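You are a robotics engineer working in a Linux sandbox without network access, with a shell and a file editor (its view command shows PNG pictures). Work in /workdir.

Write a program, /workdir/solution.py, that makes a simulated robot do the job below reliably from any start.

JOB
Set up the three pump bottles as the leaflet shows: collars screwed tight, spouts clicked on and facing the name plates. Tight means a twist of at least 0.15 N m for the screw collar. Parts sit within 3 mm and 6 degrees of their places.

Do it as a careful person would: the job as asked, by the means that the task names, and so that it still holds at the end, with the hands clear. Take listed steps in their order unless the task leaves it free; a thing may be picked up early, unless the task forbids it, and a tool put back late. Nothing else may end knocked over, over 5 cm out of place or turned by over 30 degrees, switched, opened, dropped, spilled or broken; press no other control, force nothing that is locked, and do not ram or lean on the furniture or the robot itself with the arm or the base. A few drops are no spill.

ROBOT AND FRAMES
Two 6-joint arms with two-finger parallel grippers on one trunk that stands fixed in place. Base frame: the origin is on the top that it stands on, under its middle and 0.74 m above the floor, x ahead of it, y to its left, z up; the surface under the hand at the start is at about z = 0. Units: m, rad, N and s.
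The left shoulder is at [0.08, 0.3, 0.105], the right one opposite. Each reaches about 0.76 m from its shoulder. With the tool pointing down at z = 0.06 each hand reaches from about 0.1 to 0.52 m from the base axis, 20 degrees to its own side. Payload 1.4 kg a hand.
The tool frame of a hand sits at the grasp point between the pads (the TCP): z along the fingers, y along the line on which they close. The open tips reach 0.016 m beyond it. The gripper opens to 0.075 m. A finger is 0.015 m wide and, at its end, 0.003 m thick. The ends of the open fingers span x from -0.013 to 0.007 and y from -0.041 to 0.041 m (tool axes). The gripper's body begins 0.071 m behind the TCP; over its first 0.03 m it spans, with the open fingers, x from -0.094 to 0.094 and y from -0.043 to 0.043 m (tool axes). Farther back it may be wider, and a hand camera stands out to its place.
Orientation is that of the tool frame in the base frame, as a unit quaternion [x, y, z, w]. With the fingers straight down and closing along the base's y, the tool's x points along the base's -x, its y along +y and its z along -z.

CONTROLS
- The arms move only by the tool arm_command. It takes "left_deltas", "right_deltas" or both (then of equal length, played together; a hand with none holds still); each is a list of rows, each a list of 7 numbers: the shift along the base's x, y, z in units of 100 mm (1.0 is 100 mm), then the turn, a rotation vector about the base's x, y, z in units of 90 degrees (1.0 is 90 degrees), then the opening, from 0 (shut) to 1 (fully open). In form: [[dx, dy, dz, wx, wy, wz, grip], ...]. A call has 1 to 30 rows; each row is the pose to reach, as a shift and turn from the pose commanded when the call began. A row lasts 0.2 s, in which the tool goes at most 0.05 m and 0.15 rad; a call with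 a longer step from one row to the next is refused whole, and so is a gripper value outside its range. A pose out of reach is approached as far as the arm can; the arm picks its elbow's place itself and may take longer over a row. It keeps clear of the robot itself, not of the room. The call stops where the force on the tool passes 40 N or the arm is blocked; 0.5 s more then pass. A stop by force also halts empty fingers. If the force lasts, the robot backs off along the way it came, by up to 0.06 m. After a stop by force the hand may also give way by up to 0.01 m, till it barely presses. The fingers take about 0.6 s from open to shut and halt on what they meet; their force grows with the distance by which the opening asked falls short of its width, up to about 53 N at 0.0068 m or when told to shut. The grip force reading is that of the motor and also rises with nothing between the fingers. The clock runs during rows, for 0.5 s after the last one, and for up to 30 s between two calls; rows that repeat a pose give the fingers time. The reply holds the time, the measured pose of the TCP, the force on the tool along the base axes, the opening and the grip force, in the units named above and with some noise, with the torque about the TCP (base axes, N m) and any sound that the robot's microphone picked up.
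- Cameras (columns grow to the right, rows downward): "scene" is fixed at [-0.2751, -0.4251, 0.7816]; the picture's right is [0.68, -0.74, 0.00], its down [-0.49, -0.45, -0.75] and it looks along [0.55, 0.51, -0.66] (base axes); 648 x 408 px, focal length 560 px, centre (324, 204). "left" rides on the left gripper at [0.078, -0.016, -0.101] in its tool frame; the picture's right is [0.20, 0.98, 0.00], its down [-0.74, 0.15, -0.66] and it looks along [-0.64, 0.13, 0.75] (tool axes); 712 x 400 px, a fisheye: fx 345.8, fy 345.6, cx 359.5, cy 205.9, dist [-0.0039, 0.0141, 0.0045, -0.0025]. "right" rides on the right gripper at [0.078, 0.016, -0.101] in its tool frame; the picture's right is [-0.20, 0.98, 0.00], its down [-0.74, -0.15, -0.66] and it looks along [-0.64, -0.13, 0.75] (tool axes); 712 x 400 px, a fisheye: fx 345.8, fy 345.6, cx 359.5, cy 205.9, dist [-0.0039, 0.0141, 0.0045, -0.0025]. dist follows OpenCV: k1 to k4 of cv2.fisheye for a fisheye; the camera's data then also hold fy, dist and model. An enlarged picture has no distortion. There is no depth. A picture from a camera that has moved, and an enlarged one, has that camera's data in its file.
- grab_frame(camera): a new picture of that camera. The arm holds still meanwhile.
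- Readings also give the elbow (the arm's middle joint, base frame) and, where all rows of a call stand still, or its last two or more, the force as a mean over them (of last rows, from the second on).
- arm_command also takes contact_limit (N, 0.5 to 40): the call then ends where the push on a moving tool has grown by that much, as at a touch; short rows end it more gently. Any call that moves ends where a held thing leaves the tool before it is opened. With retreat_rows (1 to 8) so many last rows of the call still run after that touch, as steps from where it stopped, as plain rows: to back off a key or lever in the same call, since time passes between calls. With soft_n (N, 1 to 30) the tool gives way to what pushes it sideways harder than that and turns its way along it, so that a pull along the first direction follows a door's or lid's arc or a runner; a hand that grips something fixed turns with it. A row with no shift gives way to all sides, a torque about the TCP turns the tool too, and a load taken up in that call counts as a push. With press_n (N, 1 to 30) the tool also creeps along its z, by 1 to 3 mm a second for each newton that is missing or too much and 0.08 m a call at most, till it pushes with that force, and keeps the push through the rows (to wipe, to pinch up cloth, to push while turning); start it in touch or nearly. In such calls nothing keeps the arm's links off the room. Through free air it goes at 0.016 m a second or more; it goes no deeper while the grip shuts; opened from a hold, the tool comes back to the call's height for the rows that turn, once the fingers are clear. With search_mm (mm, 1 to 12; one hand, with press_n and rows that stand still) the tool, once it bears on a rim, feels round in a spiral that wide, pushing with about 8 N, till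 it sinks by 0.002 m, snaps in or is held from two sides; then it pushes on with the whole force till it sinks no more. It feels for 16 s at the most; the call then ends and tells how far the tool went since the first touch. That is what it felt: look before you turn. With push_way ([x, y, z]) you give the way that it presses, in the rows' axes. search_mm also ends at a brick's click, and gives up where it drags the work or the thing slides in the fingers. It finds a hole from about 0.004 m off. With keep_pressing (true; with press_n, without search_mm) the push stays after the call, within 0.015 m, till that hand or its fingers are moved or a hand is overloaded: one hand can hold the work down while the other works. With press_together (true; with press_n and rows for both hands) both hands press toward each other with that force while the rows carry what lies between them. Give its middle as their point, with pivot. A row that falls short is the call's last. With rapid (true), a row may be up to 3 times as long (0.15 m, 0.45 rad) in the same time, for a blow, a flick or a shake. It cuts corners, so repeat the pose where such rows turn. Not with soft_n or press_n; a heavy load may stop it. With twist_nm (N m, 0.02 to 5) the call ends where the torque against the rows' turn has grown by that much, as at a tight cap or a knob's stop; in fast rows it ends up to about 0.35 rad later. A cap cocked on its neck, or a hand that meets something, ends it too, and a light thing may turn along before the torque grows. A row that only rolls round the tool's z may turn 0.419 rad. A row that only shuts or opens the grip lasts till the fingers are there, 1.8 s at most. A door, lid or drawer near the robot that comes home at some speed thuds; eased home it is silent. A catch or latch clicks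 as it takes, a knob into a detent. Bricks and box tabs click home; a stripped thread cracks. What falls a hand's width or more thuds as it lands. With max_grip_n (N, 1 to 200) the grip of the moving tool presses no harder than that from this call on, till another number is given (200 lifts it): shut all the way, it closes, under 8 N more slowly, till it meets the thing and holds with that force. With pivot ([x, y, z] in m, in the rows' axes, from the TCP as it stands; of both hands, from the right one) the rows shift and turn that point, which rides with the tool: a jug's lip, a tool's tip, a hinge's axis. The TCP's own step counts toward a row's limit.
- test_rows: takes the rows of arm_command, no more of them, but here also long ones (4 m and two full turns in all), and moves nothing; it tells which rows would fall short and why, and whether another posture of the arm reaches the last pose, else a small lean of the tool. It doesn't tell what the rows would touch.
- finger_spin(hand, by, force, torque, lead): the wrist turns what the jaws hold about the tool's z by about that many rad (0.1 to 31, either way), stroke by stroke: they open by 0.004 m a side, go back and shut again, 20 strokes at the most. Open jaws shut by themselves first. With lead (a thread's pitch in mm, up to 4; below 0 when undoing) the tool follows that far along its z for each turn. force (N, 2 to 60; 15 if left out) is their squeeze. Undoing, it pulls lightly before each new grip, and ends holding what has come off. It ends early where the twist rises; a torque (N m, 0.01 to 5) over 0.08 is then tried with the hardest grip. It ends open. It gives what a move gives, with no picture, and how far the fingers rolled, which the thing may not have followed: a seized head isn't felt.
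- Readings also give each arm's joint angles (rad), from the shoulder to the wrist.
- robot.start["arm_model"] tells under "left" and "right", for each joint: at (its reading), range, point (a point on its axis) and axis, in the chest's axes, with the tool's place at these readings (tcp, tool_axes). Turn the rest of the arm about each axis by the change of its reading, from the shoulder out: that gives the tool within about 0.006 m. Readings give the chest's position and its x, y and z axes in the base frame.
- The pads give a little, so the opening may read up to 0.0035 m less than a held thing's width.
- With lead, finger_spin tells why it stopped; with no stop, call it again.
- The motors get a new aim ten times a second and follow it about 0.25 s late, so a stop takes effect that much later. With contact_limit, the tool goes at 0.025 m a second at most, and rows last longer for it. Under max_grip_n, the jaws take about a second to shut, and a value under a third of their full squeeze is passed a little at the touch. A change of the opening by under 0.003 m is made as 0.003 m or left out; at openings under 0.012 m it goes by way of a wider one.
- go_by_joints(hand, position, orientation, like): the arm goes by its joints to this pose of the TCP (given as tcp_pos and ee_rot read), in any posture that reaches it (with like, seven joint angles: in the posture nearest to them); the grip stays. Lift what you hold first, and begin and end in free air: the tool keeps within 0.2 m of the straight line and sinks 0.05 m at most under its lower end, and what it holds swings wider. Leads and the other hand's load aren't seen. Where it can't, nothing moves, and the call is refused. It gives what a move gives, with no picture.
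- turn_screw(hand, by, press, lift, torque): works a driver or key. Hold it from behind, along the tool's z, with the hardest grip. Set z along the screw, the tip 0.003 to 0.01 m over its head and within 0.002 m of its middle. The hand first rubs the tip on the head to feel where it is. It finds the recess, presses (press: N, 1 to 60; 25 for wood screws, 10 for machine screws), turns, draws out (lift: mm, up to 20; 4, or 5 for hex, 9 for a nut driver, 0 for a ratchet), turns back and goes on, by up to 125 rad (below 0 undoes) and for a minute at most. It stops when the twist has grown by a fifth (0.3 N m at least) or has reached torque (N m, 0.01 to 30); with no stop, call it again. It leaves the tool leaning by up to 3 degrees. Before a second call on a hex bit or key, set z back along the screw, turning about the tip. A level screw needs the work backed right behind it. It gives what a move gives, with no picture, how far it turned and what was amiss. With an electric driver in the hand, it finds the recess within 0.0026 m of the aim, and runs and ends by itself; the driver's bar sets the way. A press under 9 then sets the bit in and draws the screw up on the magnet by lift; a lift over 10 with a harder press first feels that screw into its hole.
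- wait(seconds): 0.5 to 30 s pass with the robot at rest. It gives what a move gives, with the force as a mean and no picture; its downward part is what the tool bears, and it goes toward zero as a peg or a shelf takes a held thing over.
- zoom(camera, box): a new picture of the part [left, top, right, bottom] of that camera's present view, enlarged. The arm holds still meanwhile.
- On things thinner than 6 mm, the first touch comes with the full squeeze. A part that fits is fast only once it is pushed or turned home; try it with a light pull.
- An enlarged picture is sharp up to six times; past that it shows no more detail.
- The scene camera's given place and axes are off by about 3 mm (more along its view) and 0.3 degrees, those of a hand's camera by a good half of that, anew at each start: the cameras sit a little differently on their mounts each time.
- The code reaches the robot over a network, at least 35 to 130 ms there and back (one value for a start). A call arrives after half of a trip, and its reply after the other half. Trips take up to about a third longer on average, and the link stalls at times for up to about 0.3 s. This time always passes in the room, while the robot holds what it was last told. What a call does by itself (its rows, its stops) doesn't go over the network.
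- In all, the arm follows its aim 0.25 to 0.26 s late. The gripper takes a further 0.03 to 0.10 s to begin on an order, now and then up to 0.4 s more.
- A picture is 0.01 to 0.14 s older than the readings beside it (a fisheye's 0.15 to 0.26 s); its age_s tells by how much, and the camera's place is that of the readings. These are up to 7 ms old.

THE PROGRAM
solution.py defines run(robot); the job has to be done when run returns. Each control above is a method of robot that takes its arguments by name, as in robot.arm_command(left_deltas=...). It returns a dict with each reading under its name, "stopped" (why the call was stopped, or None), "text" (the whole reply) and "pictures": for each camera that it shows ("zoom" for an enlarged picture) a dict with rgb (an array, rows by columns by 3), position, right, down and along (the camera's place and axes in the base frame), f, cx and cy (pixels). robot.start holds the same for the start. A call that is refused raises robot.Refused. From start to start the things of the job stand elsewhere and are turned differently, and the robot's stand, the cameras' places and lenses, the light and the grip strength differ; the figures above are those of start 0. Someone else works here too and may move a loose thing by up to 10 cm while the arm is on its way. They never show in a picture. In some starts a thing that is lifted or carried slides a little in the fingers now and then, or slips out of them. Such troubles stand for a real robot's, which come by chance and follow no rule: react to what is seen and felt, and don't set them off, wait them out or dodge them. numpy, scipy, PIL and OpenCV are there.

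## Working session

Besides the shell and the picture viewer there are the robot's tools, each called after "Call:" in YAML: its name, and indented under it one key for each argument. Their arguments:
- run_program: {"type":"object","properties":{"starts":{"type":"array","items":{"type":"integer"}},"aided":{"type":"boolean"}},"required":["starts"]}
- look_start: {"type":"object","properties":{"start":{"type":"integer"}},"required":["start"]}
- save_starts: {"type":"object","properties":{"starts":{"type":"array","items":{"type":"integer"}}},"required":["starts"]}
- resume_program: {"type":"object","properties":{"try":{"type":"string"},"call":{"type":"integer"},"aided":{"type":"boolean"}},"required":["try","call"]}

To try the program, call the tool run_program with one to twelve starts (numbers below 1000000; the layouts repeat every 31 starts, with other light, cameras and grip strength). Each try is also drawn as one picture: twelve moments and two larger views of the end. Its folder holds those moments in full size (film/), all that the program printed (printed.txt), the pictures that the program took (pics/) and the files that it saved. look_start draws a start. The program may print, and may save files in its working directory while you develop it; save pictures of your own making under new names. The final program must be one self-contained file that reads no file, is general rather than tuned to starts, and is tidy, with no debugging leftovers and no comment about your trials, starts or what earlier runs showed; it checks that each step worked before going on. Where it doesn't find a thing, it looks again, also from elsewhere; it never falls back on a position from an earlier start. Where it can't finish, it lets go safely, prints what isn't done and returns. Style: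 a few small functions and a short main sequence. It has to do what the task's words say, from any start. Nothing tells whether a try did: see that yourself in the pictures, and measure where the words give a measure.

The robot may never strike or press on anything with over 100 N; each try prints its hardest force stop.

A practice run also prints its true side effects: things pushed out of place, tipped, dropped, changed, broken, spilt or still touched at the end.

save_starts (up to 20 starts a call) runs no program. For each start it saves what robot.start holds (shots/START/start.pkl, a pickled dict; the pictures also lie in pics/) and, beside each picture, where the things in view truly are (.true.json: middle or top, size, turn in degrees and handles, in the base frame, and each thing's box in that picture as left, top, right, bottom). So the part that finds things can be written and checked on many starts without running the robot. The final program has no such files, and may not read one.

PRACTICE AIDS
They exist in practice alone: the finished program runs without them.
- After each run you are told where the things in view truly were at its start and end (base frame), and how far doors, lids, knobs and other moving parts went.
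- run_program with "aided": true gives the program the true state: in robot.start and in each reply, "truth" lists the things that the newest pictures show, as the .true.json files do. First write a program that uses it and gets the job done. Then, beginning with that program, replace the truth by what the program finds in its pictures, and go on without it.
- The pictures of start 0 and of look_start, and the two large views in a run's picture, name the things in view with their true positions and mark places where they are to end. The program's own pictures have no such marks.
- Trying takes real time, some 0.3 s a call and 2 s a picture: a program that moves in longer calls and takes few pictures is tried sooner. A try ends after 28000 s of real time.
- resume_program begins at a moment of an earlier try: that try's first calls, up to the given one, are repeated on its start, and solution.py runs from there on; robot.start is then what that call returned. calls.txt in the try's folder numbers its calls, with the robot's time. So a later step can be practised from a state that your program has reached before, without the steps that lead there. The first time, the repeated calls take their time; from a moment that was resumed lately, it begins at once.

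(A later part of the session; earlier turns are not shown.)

```bash
cd /workdir && ls && wc -l src/* && cat src/a_geometry.py src/b_shapes.py src/c_belief.py
```

```text
__pycache__
arm1.pkl
ba.pkl
base1.py
brief.sh
build.sh
dev.py
ed.py
fing.py
kin.py
lib.py
mont.py
old
passive.py
pics
replay.py
runs
shots
show.sh
solution.py
src
start0
t_big.py
t_body.py
t_body2.py
t_body3.py
t_cal.py
t_col.py
t_dump.py
t_env.py
t_env2.py
t_env3.py
t_fake.py
t_fr.py
t_fr2.py
t_hold.py
t_ik.py
t_k.py
t_k2.py
t_model.py
t_model2.py
t_model3.py
t_model4.py
t_nudge.py
t_nudge2.py
t_nudge3.py
t_p1.py
t_p2.py
t_p3.py
t_p4.py
t_pl.py
t_plate.py
t_prof.py
t_r1.py
t_scan.py
t_slid.py
t_top.py
t_tw.py
t_v.py
t_x2.py
t_yaw.py
t_zoom.py
tail.py
vis0.py
x1.py
x10.py
x11.py
x12.py
x13.py
x14.py
x15.py
x2.py
x20.py
x3.py
x4.py
x5.py
x6.py
x7.py
x8.py
x9.py
   88 src/a_geometry.py
  173 src/b_shapes.py
   96 src/c_belief.py
  177 src/d_vision.py
  157 src/e_arm.py
  195 src/f_world.py
  203 src/g_motion.py
  279 src/h_task.py
  141 src/i_job.py
 1509 total
"""Set up three pump bottles in their tray, in the leaflet's order.

The arms are soft and their readings are off by degrees, so the program keeps one Kalman filter over
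the cameras, the arms' errors and every part.  It is fed by fitting the parts' edges to pictures.
"""
import collections
import contextlib
import itertools
from functools import partial

import cv2
import numpy as np
from scipy.spatial.transform import Rotation

MM, DEG = 1e-3, np.pi / 180
inv, norm = np.linalg.inv, np.linalg.norm


# ---------------------------------------------------------------- poses (4 x 4, or stacks of them)

def pose(shift=(0, 0, 0), turn=(0, 0, 0)):
    shift, turn = np.broadcast_arrays(np.array(shift, float), np.array(turn, float))
    T = np.zeros(shift.shape[:-1] + (4, 4))
    T[..., :3, :3] = Rotation.from_rotvec(turn.reshape(-1, 3).copy()).as_matrix().reshape(T[..., :3, :3].shape)
    T[..., :3, 3], T[..., 3, 3] = shift, 1
    return T


def at(x=0, y=0, z=0, yaw=0):
    x, y, z, yaw = np.broadcast_arrays(x, y, z, yaw)
    return pose(np.stack([x, y, z], -1), yaw[..., None] * [0, 0, 1])


def moved(d):
    return pose(d[..., :3], d[..., 3:])


def twist(T):
    turn = Rotation.from_matrix(T[..., :3, :3].reshape(-1, 3, 3)).as_rotvec()
    return np.concatenate([T[..., :3, 3], turn.reshape(T.shape[:-2] + (3,))], -1)


def raised(T, height):
    return at(z=height) @ T


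def line(poses):
    """Closely spaced poses on the straight lines through these."""
    return np.vstack([a @ moved(np.linspace(0, 1, 16)[:, None] * twist(inv(a) @ b)) for a, b in zip(poses, poses[1:])])


def resampled(rows, lengths, fractions):
    """The polyline through the rows, whose pieces have these lengths, at fractions of its whole length."""
    marks = np.r_[0, np.cumsum(lengths + 1e-9)]
    return np.array([np.interp(fractions * marks[-1], marks, column) for column in rows.T]).T


def apply(T, points):
    return points @ T[..., :3, :3].swapaxes(-1, -2) + T[..., None, :3, 3]


def placed(T, balls):
    centres = apply(T, balls[:, :3])
    return np.concatenate([centres, np.broadcast_to(balls[:, 3:], centres.shape[:-1] + (1,))], -1)


def lattice(region, step, z=0):
    return np.array(list(itertools.product(*[np.arange(low, high, step) for low, high in zip(*region)], [z])))


def unit(v):
    return v / np.maximum(norm(v, axis=-1, keepdims=True), 1e-12)


def heading(T):
    return np.arctan2(T[..., 1, 0], T[..., 0, 0])


def pointing(yaw, tilt):
    """Tool orientation: fingers down, tilted up toward the direction yaw."""
    return at(yaw=yaw) @ pose(turn=(np.pi - np.asarray(tilt))[..., None] * [0, 1, 0])


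def doubt(xy=0, z=0, tilt=0, yaw=0):
    """Standard deviations of a pose, from mm and degrees."""
    return np.array([xy * MM, xy * MM, z * MM, tilt * DEG, tilt * DEG, yaw * DEG])


# ---------------------------------------------------------------- shapes (sizes in mm)

def ring(a, b, r, z, steps):
    """Outline of an a x b rectangle with corner radius r."""
    corners = np.repeat([[1, 1], [-1, 1], [-1, -1], [1, -1]], steps + 1, 0) * [a / 2 - r, b / 2 - r]
    angle = (np.arange(4)[:, None] + np.linspace(0, 1, steps + 1)).ravel() * np.pi / 2
    return np.c_[corners + r * np.c_[np.cos(angle), np.sin(angle)], np.full(len(angle), z)]


def loft(rings, kinds, place=np.eye(4), step=3):
    """Edge points of the surface through the rings: position, direction, both face normals, sharpness.

    An inner ring is of kind s (sharp), o (seen only as an outline) or - (never seen)."""
    V = apply(place, np.array(rings, float) * MM)
    W = np.roll(V, -1, 1)
    N = unit(np.cross(W[1:] - V[:-1], V[1:] - W[:-1]))
    lines = [(V[i + 1, j], W[i + 1, j], N[i, j], N[i + 1, j], kind == 's')
             for i, kind in enumerate(kinds) if kind != '-' for j in range(V.shape[1])]
    lines += [(V[i, j], V[i + 1, j], N[i, j - 1], N[i, j], N[i, j - 1] @ N[i, j] < .5)
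              for i, j in np.ndindex(N.shape[:2]) if abs(N[i, j - 1] @ N[i, j]) < .99999]
    return np.array([[*(a + (b - a) * (k + .5) / n), *unit(b - a), *n1, *n2, sharp]
                     for a, b, n1, n2, sharp in lines
                     for n in [max(1, round(norm(b - a) / MM / step))] for k in range(n)])


def lathe(profile, kinds, place=np.eye(4), step=3):
    angle = np.arange(40) * np.pi / 20
    return loft([np.c_[np.cos(angle), np.sin(angle), np.ones(40)] * [max(r, .01), max(r, .01), z]
                 for r, z in profile], kinds, place, step)


def block(a, b, height, place=np.eye(4), step=3):
    sizes = (.01, .01, 0), (a, b, 0), (a, b, height), (.01, .01, height)
    return loft([ring(a, b, 0, z, 0) for a, b, z in sizes], 'ss', place, step)


def rim(a, b, r, place):
    edges = loft([ring(a + 2, b + 2, r + 1, 0, 2), ring(a, b, r, 0, 2), ring(a, b, r, -1, 2)], 's', place, 4)
    return edges[edges[:, 12] > 0]


def prism(a, b, r, bottom, top, x=0, y=0):
    """A solid with rounded upright edges: its centre's pose and [half sizes, radius]."""
    return at(x * MM, y * MM, (bottom + top) / 2 * MM), np.array([a / 2, b / 2, (top - bottom) / 2, r]) * MM


def drum(r, bottom, top):
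    return prism(2 * r, 2 * r, r, bottom, top)


def finger_edges(side):
    rings = [[[6.5, y, z], [x, inner + (y - inner) * taper, z], [x, inner, z], [6.5, inner, z]]
             for z, x, y, inner, taper in FINGER]
    edges = loft(rings + [np.mean(rings[-1], 0) + np.array(rings[-1]) * [.01, .01, 0]], '--o', step=1.5)
    return edges[edges[:, 2] > -.05] * [1, side, 1, 1, side, 1, 1, side, 1, 1, side, 1, 0]


def turned(T, edges):
    """The edges in the frame in which their own has the pose T."""
    vectors = edges[:, 3:12].reshape(-1, 3) @ T[:3, :3].T
    return np.c_[apply(T, edges[:, :3]), vectors.reshape(-1, 9), edges[:, 12]]


def hidden(eye, points, solids, grow):
    """Which points lie in or behind one of the solids."""
    covered = np.zeros(len(points), bool)
    for place, size in solids:
        near, far = apply(inv(place), eye[None])[0], apply(inv(place), points)
        reach = np.abs(FACES) @ (size[:3] - [size[3], size[3], 0]) + size[3] * (FACES[:, 2] == 0) + grow
        slope = (far - near) @ FACES.T + 1e-12
        cut = (reach - FACES @ near) / slope
        covered |= np.where(slope < 0, cut, 0).max(1) < np.where(slope > 0, cut, 1).min(1)
    return covered


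def gaps(balls, solids):
    """How far each sphere [x, y, z, radius] is from the nearest solid."""
    gap, centres = np.ones(balls.shape[:-1]), balls[..., :3].reshape(-1, 3)
    low, high = centres.min(0), centres.max(0)
    for place, (a, b, c, r) in solids:
        if norm(place[:3, 3] - place[:3, 3].clip(low, high)) > norm([a, b, c]) + .07:
            continue
        x, y, z = abs(place[:3, :3].T @ (centres - place[:3, 3]).T) - np.c_[[a - r, b - r, c]]
        flat = np.hypot(np.maximum(x, 0), np.maximum(y, 0)) + np.minimum(np.maximum(x, y), 0) - r
        distance = np.hypot(np.maximum(flat, 0), np.maximum(z, 0)) + np.minimum(np.maximum(flat, z), 0)
        gap = np.minimum(gap, distance.reshape(gap.shape) - balls[..., 3])
    return gap


class Shape:
    """Edges for the cameras, solids for the planner, and the yaws (degrees) to try when searching."""

    def __init__(self, edges, solids, middle=(0, 0, 0), yaws=(0,)):
        self.edges, self.solids, self.middle = np.vstack(edges), solids, np.array(middle) * MM
        self.radius = norm(self.edges[:, :3] - self.middle, axis=1).max()
        self.rests, self.centre = at(yaw=np.array(yaws) * DEG), np.eye(4)
        self.balls = np.vstack([self.filled(*solid) for solid in solids] + [np.zeros((0, 4))])

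    @staticmethod
    def filled(place, size):
        r = max(size[:3].min(), size[:3].max() / 6)
        spans = [np.linspace(r - half, half - r, int(half / r + .7)) if half > 1.3 * r else [0] for half in size[:3]]
        centres = apply(place, np.array(list(itertools.product(*spans))))
        return np.c_[centres, np.full(len(centres), r)]

    def facing(self, eye):
        """The edges that show from there: sharp ones and outlines."""
        view = eye - self.edges[:, :3]
        first, second = (view * self.edges[:, 6:9]).sum(1) > 0, (view * self.edges[:, 9:12]).sum(1) > 0
        edges = self.edges[np.where(self.edges[:, 12] > 0, first | second, first ^ second)]
        return edges[~hidden(eye, edges[:, :3], self.solids, -.6 * MM)]


class Part(Shape):
    """A shape that is handled: the grip is at a height over its foot, that deep beyond the TCP.

    The hand aims as if the part stood with the lean, and lifts it by the rise."""

    def __init__(self, *shape, height, depth, width, force, sides, symmetric, slack=18, rise=45, lean=(0, 0, 0)):
        super().__init__(*shape)
        self.width, self.gape, self.rise = width * MM, (width + slack) * MM, rise * MM
        self.centre, self.force, self.symmetric = at(z=height * MM), force, symmetric
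        self.round = symmetric and len(sides) > 4
        self.turns = at(yaw=np.array(sides if symmetric else [0]) * DEG)
        self.lean = self.centre @ pose(turn=np.array(lean) * DEG) @ inv(self.centre)
        self.grasps = self.centre @ pointing(np.array(sides) * DEG, TILTS[:, None]) @ at(z=-depth * MM)


TILTS = np.array([-45, -30, -15, 0, 10, 20, 30, 36, 42, 50, 60, 75]) * DEG
SIDES = np.arange(16) * np.pi / 8
FACES = np.vstack([np.c_[np.cos(SIDES), np.sin(SIDES), np.zeros(16)], [[0, 0, 1], [0, 0, -1]]])
FINGER = (-58, -69, 26.6, 3.5, .6), (-35, -49, 17, 2.4, .6), (-12, -30, 7.6, 1.3, .6), (14.6, -5.4, 2.8, 0, 1)
TRAY_TOP = 33.7
POCKETS = {'blue': 75, 'cream': 0, 'red': -75}
TRAY = Shape([block(100, 230, TRAY_TOP, step=4)]
             + [rim(a, b, r, at(x * MM, y * MM, TRAY_TOP * MM)) for y in POCKETS.values()
                for a, b, r, x in ((52.2, 52.2, 4, 14), (5.4, 45.6, 1.5, -37))],
             [prism(100, 230, 0, 0, TRAY_TOP)], (0, 0, 30), range(-9, 10, 3))
RACK = Shape([block(180, 88, 18, at(y=-.0185), 6), block(180, 40, 98, at(y=.0425), 6)],
             [prism(180, 85, 0, 0, 18, y=-20), prism(180, 36, 0, 0, 98, y=44.5)], (0, 0, 18), range(-30, 31, 3))
RACK_HOLES, RACK_SLOTS = at([-.062, 0, .062], .0424, .01), at([-.062, 0, .062], -.0297, .008)
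BOTTLE = Part([loft([ring(49 - 2 * d, 49 - 2 * d, 5.6 - d, z, 4) for d, z in
                     ((3, 0), (1, 0), (0, 1.5), (0, 86.5), (1, 88), (3, 88))], 'oooo', step=4),
               lathe([(11.4, 91), (11.4, 103), (10.4, 104), (8, 104), (8, 103.5)], 'oos')],
              [prism(49, 49, 5.6, 0, 88), drum(11.4, 88, 104)], (0, 0, 60), range(0, 90, 10),
              height=72, depth=0, width=49, force=40, sides=range(0, 360, 90), symmetric=True)
PUMP = Part([lathe([(0, 0), (2.4, 0), (2.4, 52), (7, 62), (7, 88), (11.2, 88), (11.2, 90), (6.9, 90), (6.9, 104),
                    (4, 104), (4, 123.2), (3.2, 124), (0, 124)], 'o-o-os-s-oo')],
            [drum(2.4, 0, 62), drum(6.9, 62, 104), drum(11.2, 88, 90), drum(4, 104, 124)], (0, 0, 95),
            height=100.5, depth=10, width=13.8, force=40, sides=range(0, 360, 15), symmetric=True, rise=100)
COLLAR = Part([lathe([(0, 0), (15.7, 0), (15.7, 15.9), (14.9, 16.7), (7.3, 16.7), (7.3, 16.2)], 'ooss')],
              [drum(15.7, 0, 16.7)], (0, 0, 10),
              height=11, depth=10, width=31.4, force=25, sides=range(0, 360, 15), symmetric=True)
NOZZLE = pose((0, 0, .0171), (0, 90 * DEG, 0))
SPOUT = Part([lathe([(0, 0), (9, 0), (9, 11.8), (12.5, 11.8), (12.5, 21.5), (11.6, 22.4), (0, 22.4)], 'o-oos'),
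              lathe([(3.1, 13.5), (3.1, 33)], '', NOZZLE, 1),
              lathe([(3, 1), (2.9, 8), (0, 8)], 'o', pose((.034, 0, .0171), (0, 125 * DEG, 0)), 1)],
             [drum(9, 0, 11.8), drum(12.5, 11.8, 22.4), (NOZZLE @ at(z=.025), np.array([3.1, 3.1, 13, 3.1]) * MM)],
             (0, 0, 16), range(0, 360, 10), height=16, depth=10, width=25, force=40,
             sides=(-30, -15, 0, 15, 30, 150, 165, 180, 195, 210), symmetric=False)
PLATE = Part([block(4, 43.8, 31.8)], [prism(4, 43.8, 0, 0, 31.8)], (0, 0, 20),
             height=27, depth=10, width=43.8, force=30, sides=(0,), symmetric=False, slack=10, lean=(6, 0, 3))
LEAN = pose((0, 0, .006), (0, 30 * DEG, 0))
LEAFLET = Shape([block(.1, w, h, LEAN @ at(0, y * MM, z * MM), 12) for w, h, y, z in
                 ((420, 297, 0, 0), (200, 257, 100, 8), (200, 257, 0, 8), (400, 129, 0, 8), (90, 40, -150, 42))],
                [(LEAN @ at(.021, 0, .145), np.array([.02, .21, .152, 0]))], (60, 0, 100), np.arange(-6, 7, 1.5))
POLE = [drum(51, 0, 40), drum(36, 40, 95), (pose((-.078, 0, .31), (0, -18 * DEG, 0)), np.array([.02, .02, .26, .02]))]
FOOT = [prism(72, 220, 0, 0, 40)]
# Left of the tray stand the things and the leaflet of another job.
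NEIGHBOURS = [prism(340, 800, 0, 0, 70, 30, 733), (at(.2, .68) @ LEAFLET.solids[0][0], LEAFLET.solids[0][1])]
TABLE = np.array([[-.37, -.41], [.27, .45]])


# ---------------------------------------------------------------- the Kalman filter

class Belief:
    """Mean x and covariance P of all errors.  A pose is a function of x, or of a stack X of such."""

    def __init__(self):
        self.x, self.P = np.zeros(0), np.zeros((0, 0))

    def add(self, sigma):
        block = slice(len(self.x), len(self.x) + len(sigma))
        self.x, self.P = np.pad(self.x, (0, len(sigma))), np.pad(self.P, (0, len(sigma)))
        self.fade(block, 0, sigma)
        return block

    def fade(self, block, keep, sigma):
        self.x[block] *= keep
        self.P[block] *= keep
        self.P[:, block] *= keep
        self.P[block, block] += np.diag(np.square(sigma))

    def linear(self, function):
        """The pose at the mean, and how its twist changes with x."""
        T = function(self.x + 1e-6 * np.eye(len(self.x) + 1, len(self.x), -1))
        return T[0], twist(inv(T[0]) @ T[1:]).T / 1e-6

    def fuse(self, J, H, b):
        """Take in a measurement of J dx, given as information matrix H and vector b."""
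        gain = self.P @ J.T @ inv(np.eye(len(H)) + H @ J @ self.P @ J.T)
        self.x = self.x + gain @ b
        P = self.P - gain @ H @ J @ self.P
        self.P = (P + P.T) / 2

    def pin(self, function, sigma):
        """Take in that the pose is the identity, to within sigma."""
        T, J = self.linear(function)
        H = np.diag(1 / np.square(sigma))
        self.fuse(J, H, H @ twist(inv(T)))


class Frame:
    """An uncertain pose that rides on a parent (None: the table).  Its errors turn about the pivot."""

    def __init__(self, belief, parent, rest, sigma, pivot=np.eye(4)):
        self.belief, self.block, self.pivot = belief, belief.add(sigma), pivot
        self.parent, self.rest = parent, rest

    def pose(self, X=None):
        T = self.rest @ self.pivot @ moved((self.belief.x if X is None else X)[..., self.block]) @ inv(self.pivot)
        return T if self.parent is None else self.parent.pose(X) @ T

    def seen_from(self, other):
        return self.pose if other is None else lambda X=None: inv(other.pose(X)) @ self.pose(X)

    def put(self, parent, rest, sigma):
        self.parent, self.rest = parent, rest
        self.belief.fade(self.block, 0, sigma)

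    def loosen(self, sigma):
        self.belief.fade(self.block, 1, sigma)

    def attach(self, parent, sigma):
        """Change the parent and keep the pose."""
        rest, J = self.belief.linear(lambda X: self.seen_from(parent)(X) @ self.pivot)
        change = np.eye(J.shape[1])
        change[self.block] = J
        self.belief.P = change @ self.belief.P @ change.T
        self.belief.x[self.block] = 0
        self.parent, self.rest = parent, rest @ inv(self.pivot)
        self.loosen(sigma)


class Thing(Frame):
    def __init__(self, belief, name, shape, parent=None):
        super().__init__(belief, parent, None, doubt(.1), shape.centre)
        self.name, self.shape, self.sought, self.tints = name, shape, shape, []

    def known(self):
        return self.rest is not None and (not isinstance(self.parent, Thing) or self.parent.known())

    def base(self):
        """What stands on the table: the thing itself, or the one that bears it."""
        return self.parent.base() if isinstance(self.parent, Thing) else self

    def middle(self):
        return apply(self.pose(), self.shape.middle[None])[0]

    def halo(self):
        """Points just outside the thing's edges."""
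        edges = self.shape.edges
        return apply(self.pose(), edges[:, :3] + 4 * MM * unit(edges[:, 6:9] + edges[:, 9:12]))

    def solids(self):
        T = self.pose()
        return [(T @ place, size) for place, size in self.shape.solids]
```

```bash
cd /workdir && cat src/d_vision.py src/e_arm.py
```

```text
# ---------------------------------------------------------------- fitting shapes to pictures

# Information matrix and vector, the twist found, the share of edges that agree, and the share in view.
Fit = collections.namedtuple('Fit', 'H b twist agreement shown')


def camera_pose(data):
    axes = Rotation.from_matrix(np.c_[data['right'], data['down'], data['along']])
    return pose(data['position'], axes.as_rotvec())


def thinned(rows, limit):
    return rows[np.linspace(0, len(rows) - 1, min(limit, len(rows))).astype(int)]


class Picture:
    """All poses and points here are in the camera's frame."""

    def __init__(self, data):
        self.data, self.f, self.size = data, data['f'], np.array(data['rgb'].shape[1::-1])
        image = cv2.GaussianBlur(16 * np.sqrt(data['rgb'].astype(np.float32) + 4), (0, 0), 1)
        self.dx, self.dy = (cv2.Sobel(image, -1, i, 1 - i, scale=1 / 8) for i in (1, 0))
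        self.smooth, self.white = cv2.blur(data['rgb'], (3, 3)), 0
        self.maps, self.solids, self.balls = {}, [], np.zeros((0, 4))

    def project(self, points):
        data, scale = self.data, 1 / np.maximum(points[..., 2], 1e-3)
        if 'dist' in data:
            radius = np.hypot(points[..., 0], points[..., 1]) + 1e-12
            angle = np.arctan2(radius, points[..., 2])
            scale = angle * np.polyval([*data['dist'][::-1], 1], angle ** 2) / radius
        return points[..., :2] * scale[..., None] * [self.f, data.get('fy', self.f)] + [data['cx'] - .5, data['cy'] - .5]

    def inside(self, points, margin=5):
        pixels = self.project(points)
        return (points[:, 2] > .3 * norm(points, axis=1)) & (pixels > margin).all(1) & (pixels < self.size - margin).all(1)

    def block(self, view, solids, balls):
        """Take note of what may hide things."""
        balls = placed(view, balls)
        self.solids = [(view @ place, size) for place, size in solids]
        self.balls = balls[norm(balls[:, :3], axis=1) > balls[:, 3] + .03]

    def clear(self, points):
        along = (points @ self.balls[:, :3].T / (points ** 2).sum(1)[:, None]).clip(0, 1)
        miss = norm(along[..., None] * points[:, None] - self.balls[:, :3], axis=2) - self.balls[:, 3]
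        return (miss > MM).all(1) & ~hidden(np.zeros(3), points, self.solids, MM)

    def sees(self, points):
        shown = self.inside(points)
        shown[shown] = self.clear(points[shown])
        return shown

    def visible(self, shape, T, limit=300):
        edges = shape.facing(inv(T)[:3, 3])
        shown = self.sees(apply(T, edges[:, :3]))
        return thinned(edges[shown], limit), shown.mean()

    def tints(self, points):
        """Log ratios of red and blue to green."""
        u, v = self.project(points).round().clip(0, self.size - 1).astype(int).T
        levels = np.log(self.smooth[v, u] + 4.)
        return levels[:, [0, 2]] - levels[:, 1:2] - self.white

    def outline(self, edges, T):
        """Pixels of the edge points and the edges' normals there."""
        pixels = self.project(apply(T, edges[:, :3]))
        along = unit(self.project(apply(T, edges[:, :3] + 1e-4 * edges[:, 3:6])) - pixels)
        return pixels, along[..., ::-1] * [-1, 1]

    def slopes(self, edges, T):
        """How far each edge point moves along its normal with each part of a twist of T."""
        pixels, normals = self.outline(edges, T)
        shifted = self.project(apply(T @ moved(1e-5 * np.eye(6)), edges[:, :3]))
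        return ((shifted - pixels) * normals).sum(2).T / 1e-5

    @staticmethod
    def strength(dx, dy, cos, sin):
        across, along = norm(dx * cos + dy * sin, axis=-1), norm(dy * cos - dx * sin, axis=-1)
        return np.maximum(across - along, 0)

    def edge_maps(self, blur):
        """For eight directions, how much nearer than usual each pixel is to an edge of that direction."""
        if not self.maps:
            self.maps[0] = []
            for cos, sin in np.float32(FACES[:8, :2]):
                m = self.strength(self.dx, self.dy, cos, sin)
                ahead, behind = (cv2.warpAffine(m, np.array([[1, 0, k * cos], [0, 1, k * sin]]), m.shape[::-1]) for k in (1, -1))
                self.maps[0].append((m > ahead) * (m >= behind) * m ** 2 / (m ** 2 + 4))
        if blur not in self.maps:
            near = [cv2.GaussianBlur(m, (0, 0), blur) for m in self.maps[0]]
            self.maps[blur] = np.minimum(np.array([m - cv2.blur(m, (10 * blur + 1,) * 2) for m in near]) * 2.5 * blur, .6)
        return self.maps[blur]

    def lookup(self, edges, T):
        pixels, normals = self.outline(edges, T)
        u, v = np.moveaxis(pixels.round().astype(int), -1, 0)
        return np.round(np.arctan2(normals[..., 1], normals[..., 0]) * 8 / np.pi).astype(int) % 8, v, u

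    def agreement(self, maps, way, v, u):
        v_in, u_in = v.clip(0, self.size[1] - 1), u.clip(0, self.size[0] - 1)
        return (maps[way, v_in, u_in] * (v == v_in) * (u == u_in)).mean(-1)

    def match(self, edges, T, sigma):
        """Offset along each normal to the best edge nearby, and its weight."""
        pixels, normals = self.outline(edges, T)
        steps = np.arange(-3 * sigma - 1, 3 * sigma + 1.1, .5)
        lines = [np.float32(pixels[:, None] + steps[:, None] * normals[:, None] + side * normals[:, None, ::-1] * [1, -1])
                 for side in (-1.5, 0, 1.5)]
        dx, dy = (sum(cv2.remap(g, line, None, cv2.INTER_LINEAR) for line in lines) / 3 for g in (self.dx, self.dy))
        profile = self.strength(dx, dy, normals[:, :1, None], normals[:, 1:, None])
        left, mid, right = profile[:, :-2], profile[:, 1:-1], profile[:, 2:]
        weight = (mid > left) * (mid >= right) * (mid > 1) * mid / (mid + 3) * np.exp(-.5 * (steps[1:-1] / sigma) ** 2)
        offset = steps[1:-1] + .25 * (left - right) / np.minimum(left - 2 * mid + right, -1e-6) * (weight > 0)
        best = np.arange(len(edges)), weight.argmax(1)
        return offset[best], weight[best]

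    def search(self, edges, T, S):
        """The most likely twist of T under the prior covariance S, by narrowing a cloud of guesses."""
        rng, G = np.random.default_rng(0), self.slopes(edges, T)
        root = np.linalg.cholesky(S + 1e-12 * np.eye(6))
        cloud = best = rng.standard_normal((3000, 6)) * 1.3
        for _ in range(6):
            spread = np.sqrt(np.mean((G @ root @ np.cov(cloud.T) * (G @ root)).sum(1)))
            if spread < 1.5:
                break
            maps = self.edge_maps(2 ** int(np.clip(np.log2(spread / 3), 0, 3)))
            merit = 60 * self.agreement(maps, *self.lookup(edges, T @ moved(cloud @ root.T))) - .5 * (cloud ** 2).sum(1)
            best = cloud[np.argsort(-merit)[:25]]
            cloud = np.repeat(best, 40, 0) + rng.multivariate_normal(np.zeros(6), .4 * np.cov(best.T), 1000)
        return root @ best[:5].mean(0) * (len(best) == 25)

    def fit(self, visible, T, S):
        """Fit edges near T, whose twist has the covariance S.  None if they are out of sight."""
        edges, _ = visible(T)
        if len(edges) < 12:
            return None
        d = self.search(thinned(edges, 100), T, S)
        fine = max(1, .3 * MM * self.f / np.median(norm(apply(T, edges[:, :3]), axis=1)))
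        for sigma in np.r_[2, 1.5, np.ones(10)] * fine:
            place = T @ moved(d)
            edges, shown = visible(place)
            if len(edges) < 12:
                return None
            (offset, weight), G = self.match(edges, place, sigma), self.slopes(edges, place)
            trust = weight * min(.5, 25 / len(edges)) / (.6 * fine) ** 2
            H, b = G.T * trust @ G, G.T * trust @ (offset + G @ d)
            d, last = S @ np.linalg.solve(np.eye(6) + H @ S, b), d
            if sigma == fine and (d - last) @ H @ (d - last) < .05:
                break
        return Fit(H, b, d, np.mean(weight > .25), shown)

    def scan(self, shape, view, region):
        """Poses on the table inside the region (low and high corner) where the shape may be, best first."""
        step, found, height = 3 * MM, [], inv(view)[2, 3]
        n = int(np.clip(.04 * height / step, 4, 14))
        tile = lattice([[-n, -n], [n, n]], 1) * step
        for x, y, _ in lattice(region + n * step, 2 * n * step):
            middle = np.array([[x, y, shape.middle[2]]])
            spots = apply(view, middle + tile)
            keep = (self.inside if shape is LEAFLET else self.sees)(spots) & (norm(spots, axis=1) < 2 * height + .05)
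            if not keep.any():
                continue
            du, dv = (self.project(spots[keep]) - self.project(apply(view, middle))).round().astype(int).T[..., None]
            maps = self.edge_maps(2 ** int(np.clip(np.log2(step * self.f / norm(spots[0])), shape.radius > .06, 2)))
            for rest in shape.rests:
                T = view @ at(x, y) @ rest
                way, v, u = self.lookup(thinned(shape.facing(inv(T)[:3, 3]), 90), T)
                scores = self.agreement(maps, way, v + dv, u + du)
                found.append((scores.max(), pose(tile[keep][scores.argmax()]) @ at(x, y) @ rest))
        best = []
        for score, T in sorted(found, key=lambda f: -f[0]):
            if len(best) < 10 and score > .05 and all(norm(T[:3, 3] - other[:3, 3]) > .02 for other in best):
                best.append(T)
        return best


# ---------------------------------------------------------------- an arm

JOINTS = [0, 1, 3, 4, 5, 6]
FRICTION, SCATTER = np.array([.36, .75, .85, .75, .63, .6]) * DEG, .16 * DEG
STIFFNESS = np.array([80, 80, 80, 10, 10, 10])
# Spread of the joints' offsets, sag and play, of the arm's foot and of the tool's mount.
ARM_ERRORS = np.r_[np.array([1, 1, 1, 4, 1.5, 1.5]) * DEG, np.array([0, .3, .3, .8, 1.2, .5]),
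                   np.array([.25, .1, .08, .08, .15, .15]) * DEG, doubt(6, 6, .9, 1.5), doubt(1.5, 1.5, .3, .5)]
OPEN, BERTH = .075, .01
WOBBLE = doubt(.5, .5, .12, .12)


def finger_balls():
    table, balls = np.array(FINGER), []
    for z in 13, 8, 2, -5, -13, -23, -35, -48, -62:
        back, outer, inner = (np.interp(z, table[:, 0], table[:, k]) for k in (1, 2, 3))
        r = max(2.5, (outer - inner) / 2)
        balls += [(x, (outer + inner) / 2, z, r) for x in np.linspace(6.5 - r, back + r, int((6.5 - back) / (r + 2)) + 1)]
    return np.array(balls + [(-80, 14, -72, 16)]) * MM


def hand_balls(side):
    body = [(x, y, -92, 20) for x in (-76, -46, -16) for y in (-26, 0, 26)] + [(-44, 0, z, 35) for z in (-120, -150)]
    stalk = [(x, -side * (x + 20) * .16, -126, 13) for x in (0, 20, 40, 60)]
    return np.array(body + stalk + [(82, -16 * side, -112, 21)]) * MM


class Arm:
    """Kinematics with the estimated errors.  q are joint readings; each method takes stacks, too."""

    def __init__(self, belief, start, name):
        self.belief, self.name, self.side = belief, name, 1 if name == 'left' else -1
        model, chest = start['arm_model'][name], np.array(start['chest position'])
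        self.zero, self.range, axes, points = (np.array(model[k])[JOINTS] for k in ('at', 'range', 'axis', 'point'))
        self.axes, self.points = unit(axes), points + chest
        self.screws = np.zeros((6, 4, 4))
        self.screws[:, :3, :3] = np.cross(np.eye(3), self.axes[:, None])
        self.screws[:, :3, 3] = -np.cross(self.axes, self.points)
        self.tool = pose(model['tcp'] + chest, Rotation.from_matrix(np.transpose(model['tool_axes'])).as_rotvec())
        self.straight = np.r_[0, self.zero[1:3], np.pi - self.zero[1:3].sum(), np.pi / 2, 0]
        self.shifts = self.jacobian(self.zero).T * [1, 1, 1, 0, 0, 0]
        self.errors, self.wobble = belief.add(ARM_ERRORS), belief.add(WOBBLE)
        self.q = self.command = self.zero
        self.held, self.opening, self.adrift, self.berth = None, OPEN, True, BERTH
        self.fingers = [Thing(belief, 'finger', Shape([finger_edges(s)], []), self) for s in (1, -1)]
        self.read(start)
        self.camera = Frame(belief, self, inv(self.read_pose) @ camera_pose(start['pictures'][name]), doubt(1.5, 1.5, .2, .2))
        foot, shoulder, elbow, wrist, motor, _ = self.points
        bend = elbow + [.06, 0, .06]
        self.limbs = [np.vstack([np.c_[np.linspace(a, b, n), np.full(n, r)] for a, b, n, r in limb]) for limb in (
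            [(foot * [1, 1, .5], shoulder, 2, .05)], [(shoulder, elbow, 7, .042)],
            [(elbow, bend, 2, .06), (bend, wrist, 6, .042)], [(wrist, motor, 3, .04)])]
        self.hand, self.finger = hand_balls(self.side), finger_balls()

    def links(self, q):
        angle = (q - self.zero)[..., None, None]
        turns = np.eye(4) + np.sin(angle) * self.screws + (1 - np.cos(angle)) * (self.screws @ self.screws)
        return list(itertools.accumulate(np.moveaxis(turns, -3, 0), np.matmul))

    def fk(self, q):
        return self.links(q)[-1] @ self.tool

    def jacobian(self, q):
        """Rows: the tool's shift and turn in the base frame.  Columns: joints."""
        links = np.stack(self.links(q), -3)
        axes = (links[..., :3, :3] @ self.axes[..., None])[..., 0]
        lever = (links[..., 5:, :, :] @ self.tool)[..., :3, 3] - apply(links, self.points[:, None])[..., 0, :]
        return np.concatenate([np.cross(axes, lever), axes], -1).swapaxes(-1, -2)

    def ik(self, T):
        """Closed form: the last two axes meet, and the three before them are parallel."""
        links = self.links(self.straight)
        home, sign = links[-1] @ self.tool, np.sign(self.axes[[0, 4, 5], [2, 0, 2]])
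        _, shoulder, elbow, wrist, motor, _ = [apply(link, p[None])[0] - self.points[0] for link, p in zip(links, self.points)]
        centre = np.r_[wrist[:2], motor[2]] + self.points[0]
        target = apply(T @ inv(home), centre[None])[..., 0, :] - self.points[0]
        swing = np.arctan2(target[..., 1], target[..., 0])
        R = (at(yaw=-swing) @ T @ inv(home))[..., :3, :3]
        pitch, roll = np.arctan2(R[..., 0, 2], R[..., 2, 2]), np.arctan2(R[..., 1, 0], R[..., 1, 1])
        shoulder, upper, fore = (v[0] + 1j * v[2] for v in (shoulder, elbow - shoulder, wrist - elbow))
        span = norm(target[..., :2], axis=-1) + 1j * (target[..., 2] + (wrist[2] - motor[2]) * np.exp(-1j * pitch)) - shoulder
        cos = (abs(span) ** 2 + abs(upper) ** 2 - abs(fore) ** 2) / (2 * abs(span) * abs(upper))
        reached = abs(upper) * span / abs(span) * np.exp(1j * np.arccos(cos.clip(-1, 1)))
        first, second = np.angle(upper / reached), np.angle(fore / (span - reached))
        q = np.stack([sign[0] * swing, first, second - first, pitch - second,
                      -sign[1] * np.arcsin(R[..., 1, 2].clip(-1, 1)), sign[2] * roll], -1)
        return self.straight + q + 9 * (abs(cos) > .99)[..., None]

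    def levers(self, q):
        """The lever of the hand's weight about each joint."""
        J, T = self.jacobian(q), self.fk(q)
        return J[..., 2, :] + (J[..., 3:, :] * np.cross(T[..., :3, :3] @ [-.04, 0, -.12], [0, 0, 1])[..., None]).sum(-2)

    def friction(self, q):
        """The lag at which each joint breaks free, which grows with its load."""
        loaded = [0, 0, 0, .55, .63, 0] + [0, 3.2, 0, 6, 12, 0] * abs(self.levers(q))
        return (loaded * DEG).clip(FRICTION, [1.5, 2.2, 1, 1.2, 1.5, 1] * FRICTION)

    def true_links(self, q, lag, X=None):
        X = self.belief.x if X is None else X
        offset, sag, play, base, tool = np.split(X[..., self.errors], 5, -1)
        base = base - offset @ self.shifts
        error = offset + .1 * sag * self.levers(q) + play * np.tanh(lag / FRICTION)
        links = [moved(base) @ link for link in self.links(q + error)]
        return links[:4] + [links[5] @ self.tool @ moved(tool + X[..., self.wobble])]

    def pose(self, X=None):
        return self.true_links(self.q, self.command - self.q, X)[-1]

    def joints_for(self, T, lag=0):
        """The readings at which the tool truly is at T."""
        aim = T
        for _ in range(3):
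            q = self.ik(aim).clip(*self.range.T)
            aim = T @ inv(self.true_links(q, lag)[-1]) @ self.fk(q)
        return self.ik(aim)

    def give(self, q, push=0):
        """How far the soft joints give way under their load, and when the tool pushes down that hard."""
        weight = 2 if self.held and self.held.shape is BOTTLE else .4
        return (weight - push) * self.jacobian(q)[..., 2, :] / STIFFNESS

    def lags(self, path):
        """How far the command must run ahead of each posture on the path, against the joints' friction."""
        frictions = self.friction(path)
        anchor, ways = path[0], [((self.command - self.q - self.give(self.q)) / frictions[0]).clip(-1, 1)]
        for q in path[1:]:
            turning = abs(q - anchor) > .12 * DEG
            ways.append(np.where(turning, np.sign(q - anchor), ways[-1]))
            anchor = np.where(turning, q, anchor)
        return ways * frictions

    def strides(self, path):
        """The length of each piece of the path, as a share of the most that one row may do."""
        T = self.fk(path)
        steps = twist(inv(T[:-1]) @ T[1:])
        return np.maximum(norm(steps[:, :3], axis=1) / .05, norm(steps[:, 3:], axis=1) / .15)

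    def margin(self, q):
        return np.minimum(q - self.range[:, 0], self.range[:, 1] - q).min(-1)

    def balls(self, q, width, extra=()):
        """The arm as spheres [x, y, z, radius]."""
        fingers = [(self.finger + [0, width / 2, 0, 0]) * [1, side, 1, 1] for side in (1, -1)]
        groups = zip(self.true_links(q, 0), self.limbs + [np.vstack([self.hand, *fingers, *extra])])
        return np.concatenate([placed(link, balls) for link, balls in groups], -2)

    def read(self, reply):
        self.read_pose = pose(reply[self.name + '_tcp_pos'], Rotation.from_quat(reply[self.name + '_ee_rot']).as_rotvec())
        q = self.ik(self.read_pose)
        keep = np.exp(-norm(q - self.q) / .6)
        self.belief.fade(self.wobble, keep, WOBBLE * np.sqrt(1 - keep ** 2))
        self.q, self.width = q, reply[self.name + '_grip_width']
        for finger, side in zip(self.fingers, (1, -1)):
            finger.put(self, at(y=side * self.width / 2), [.1 * MM, .6 * MM, .1 * MM, 0, 0, 0])
```

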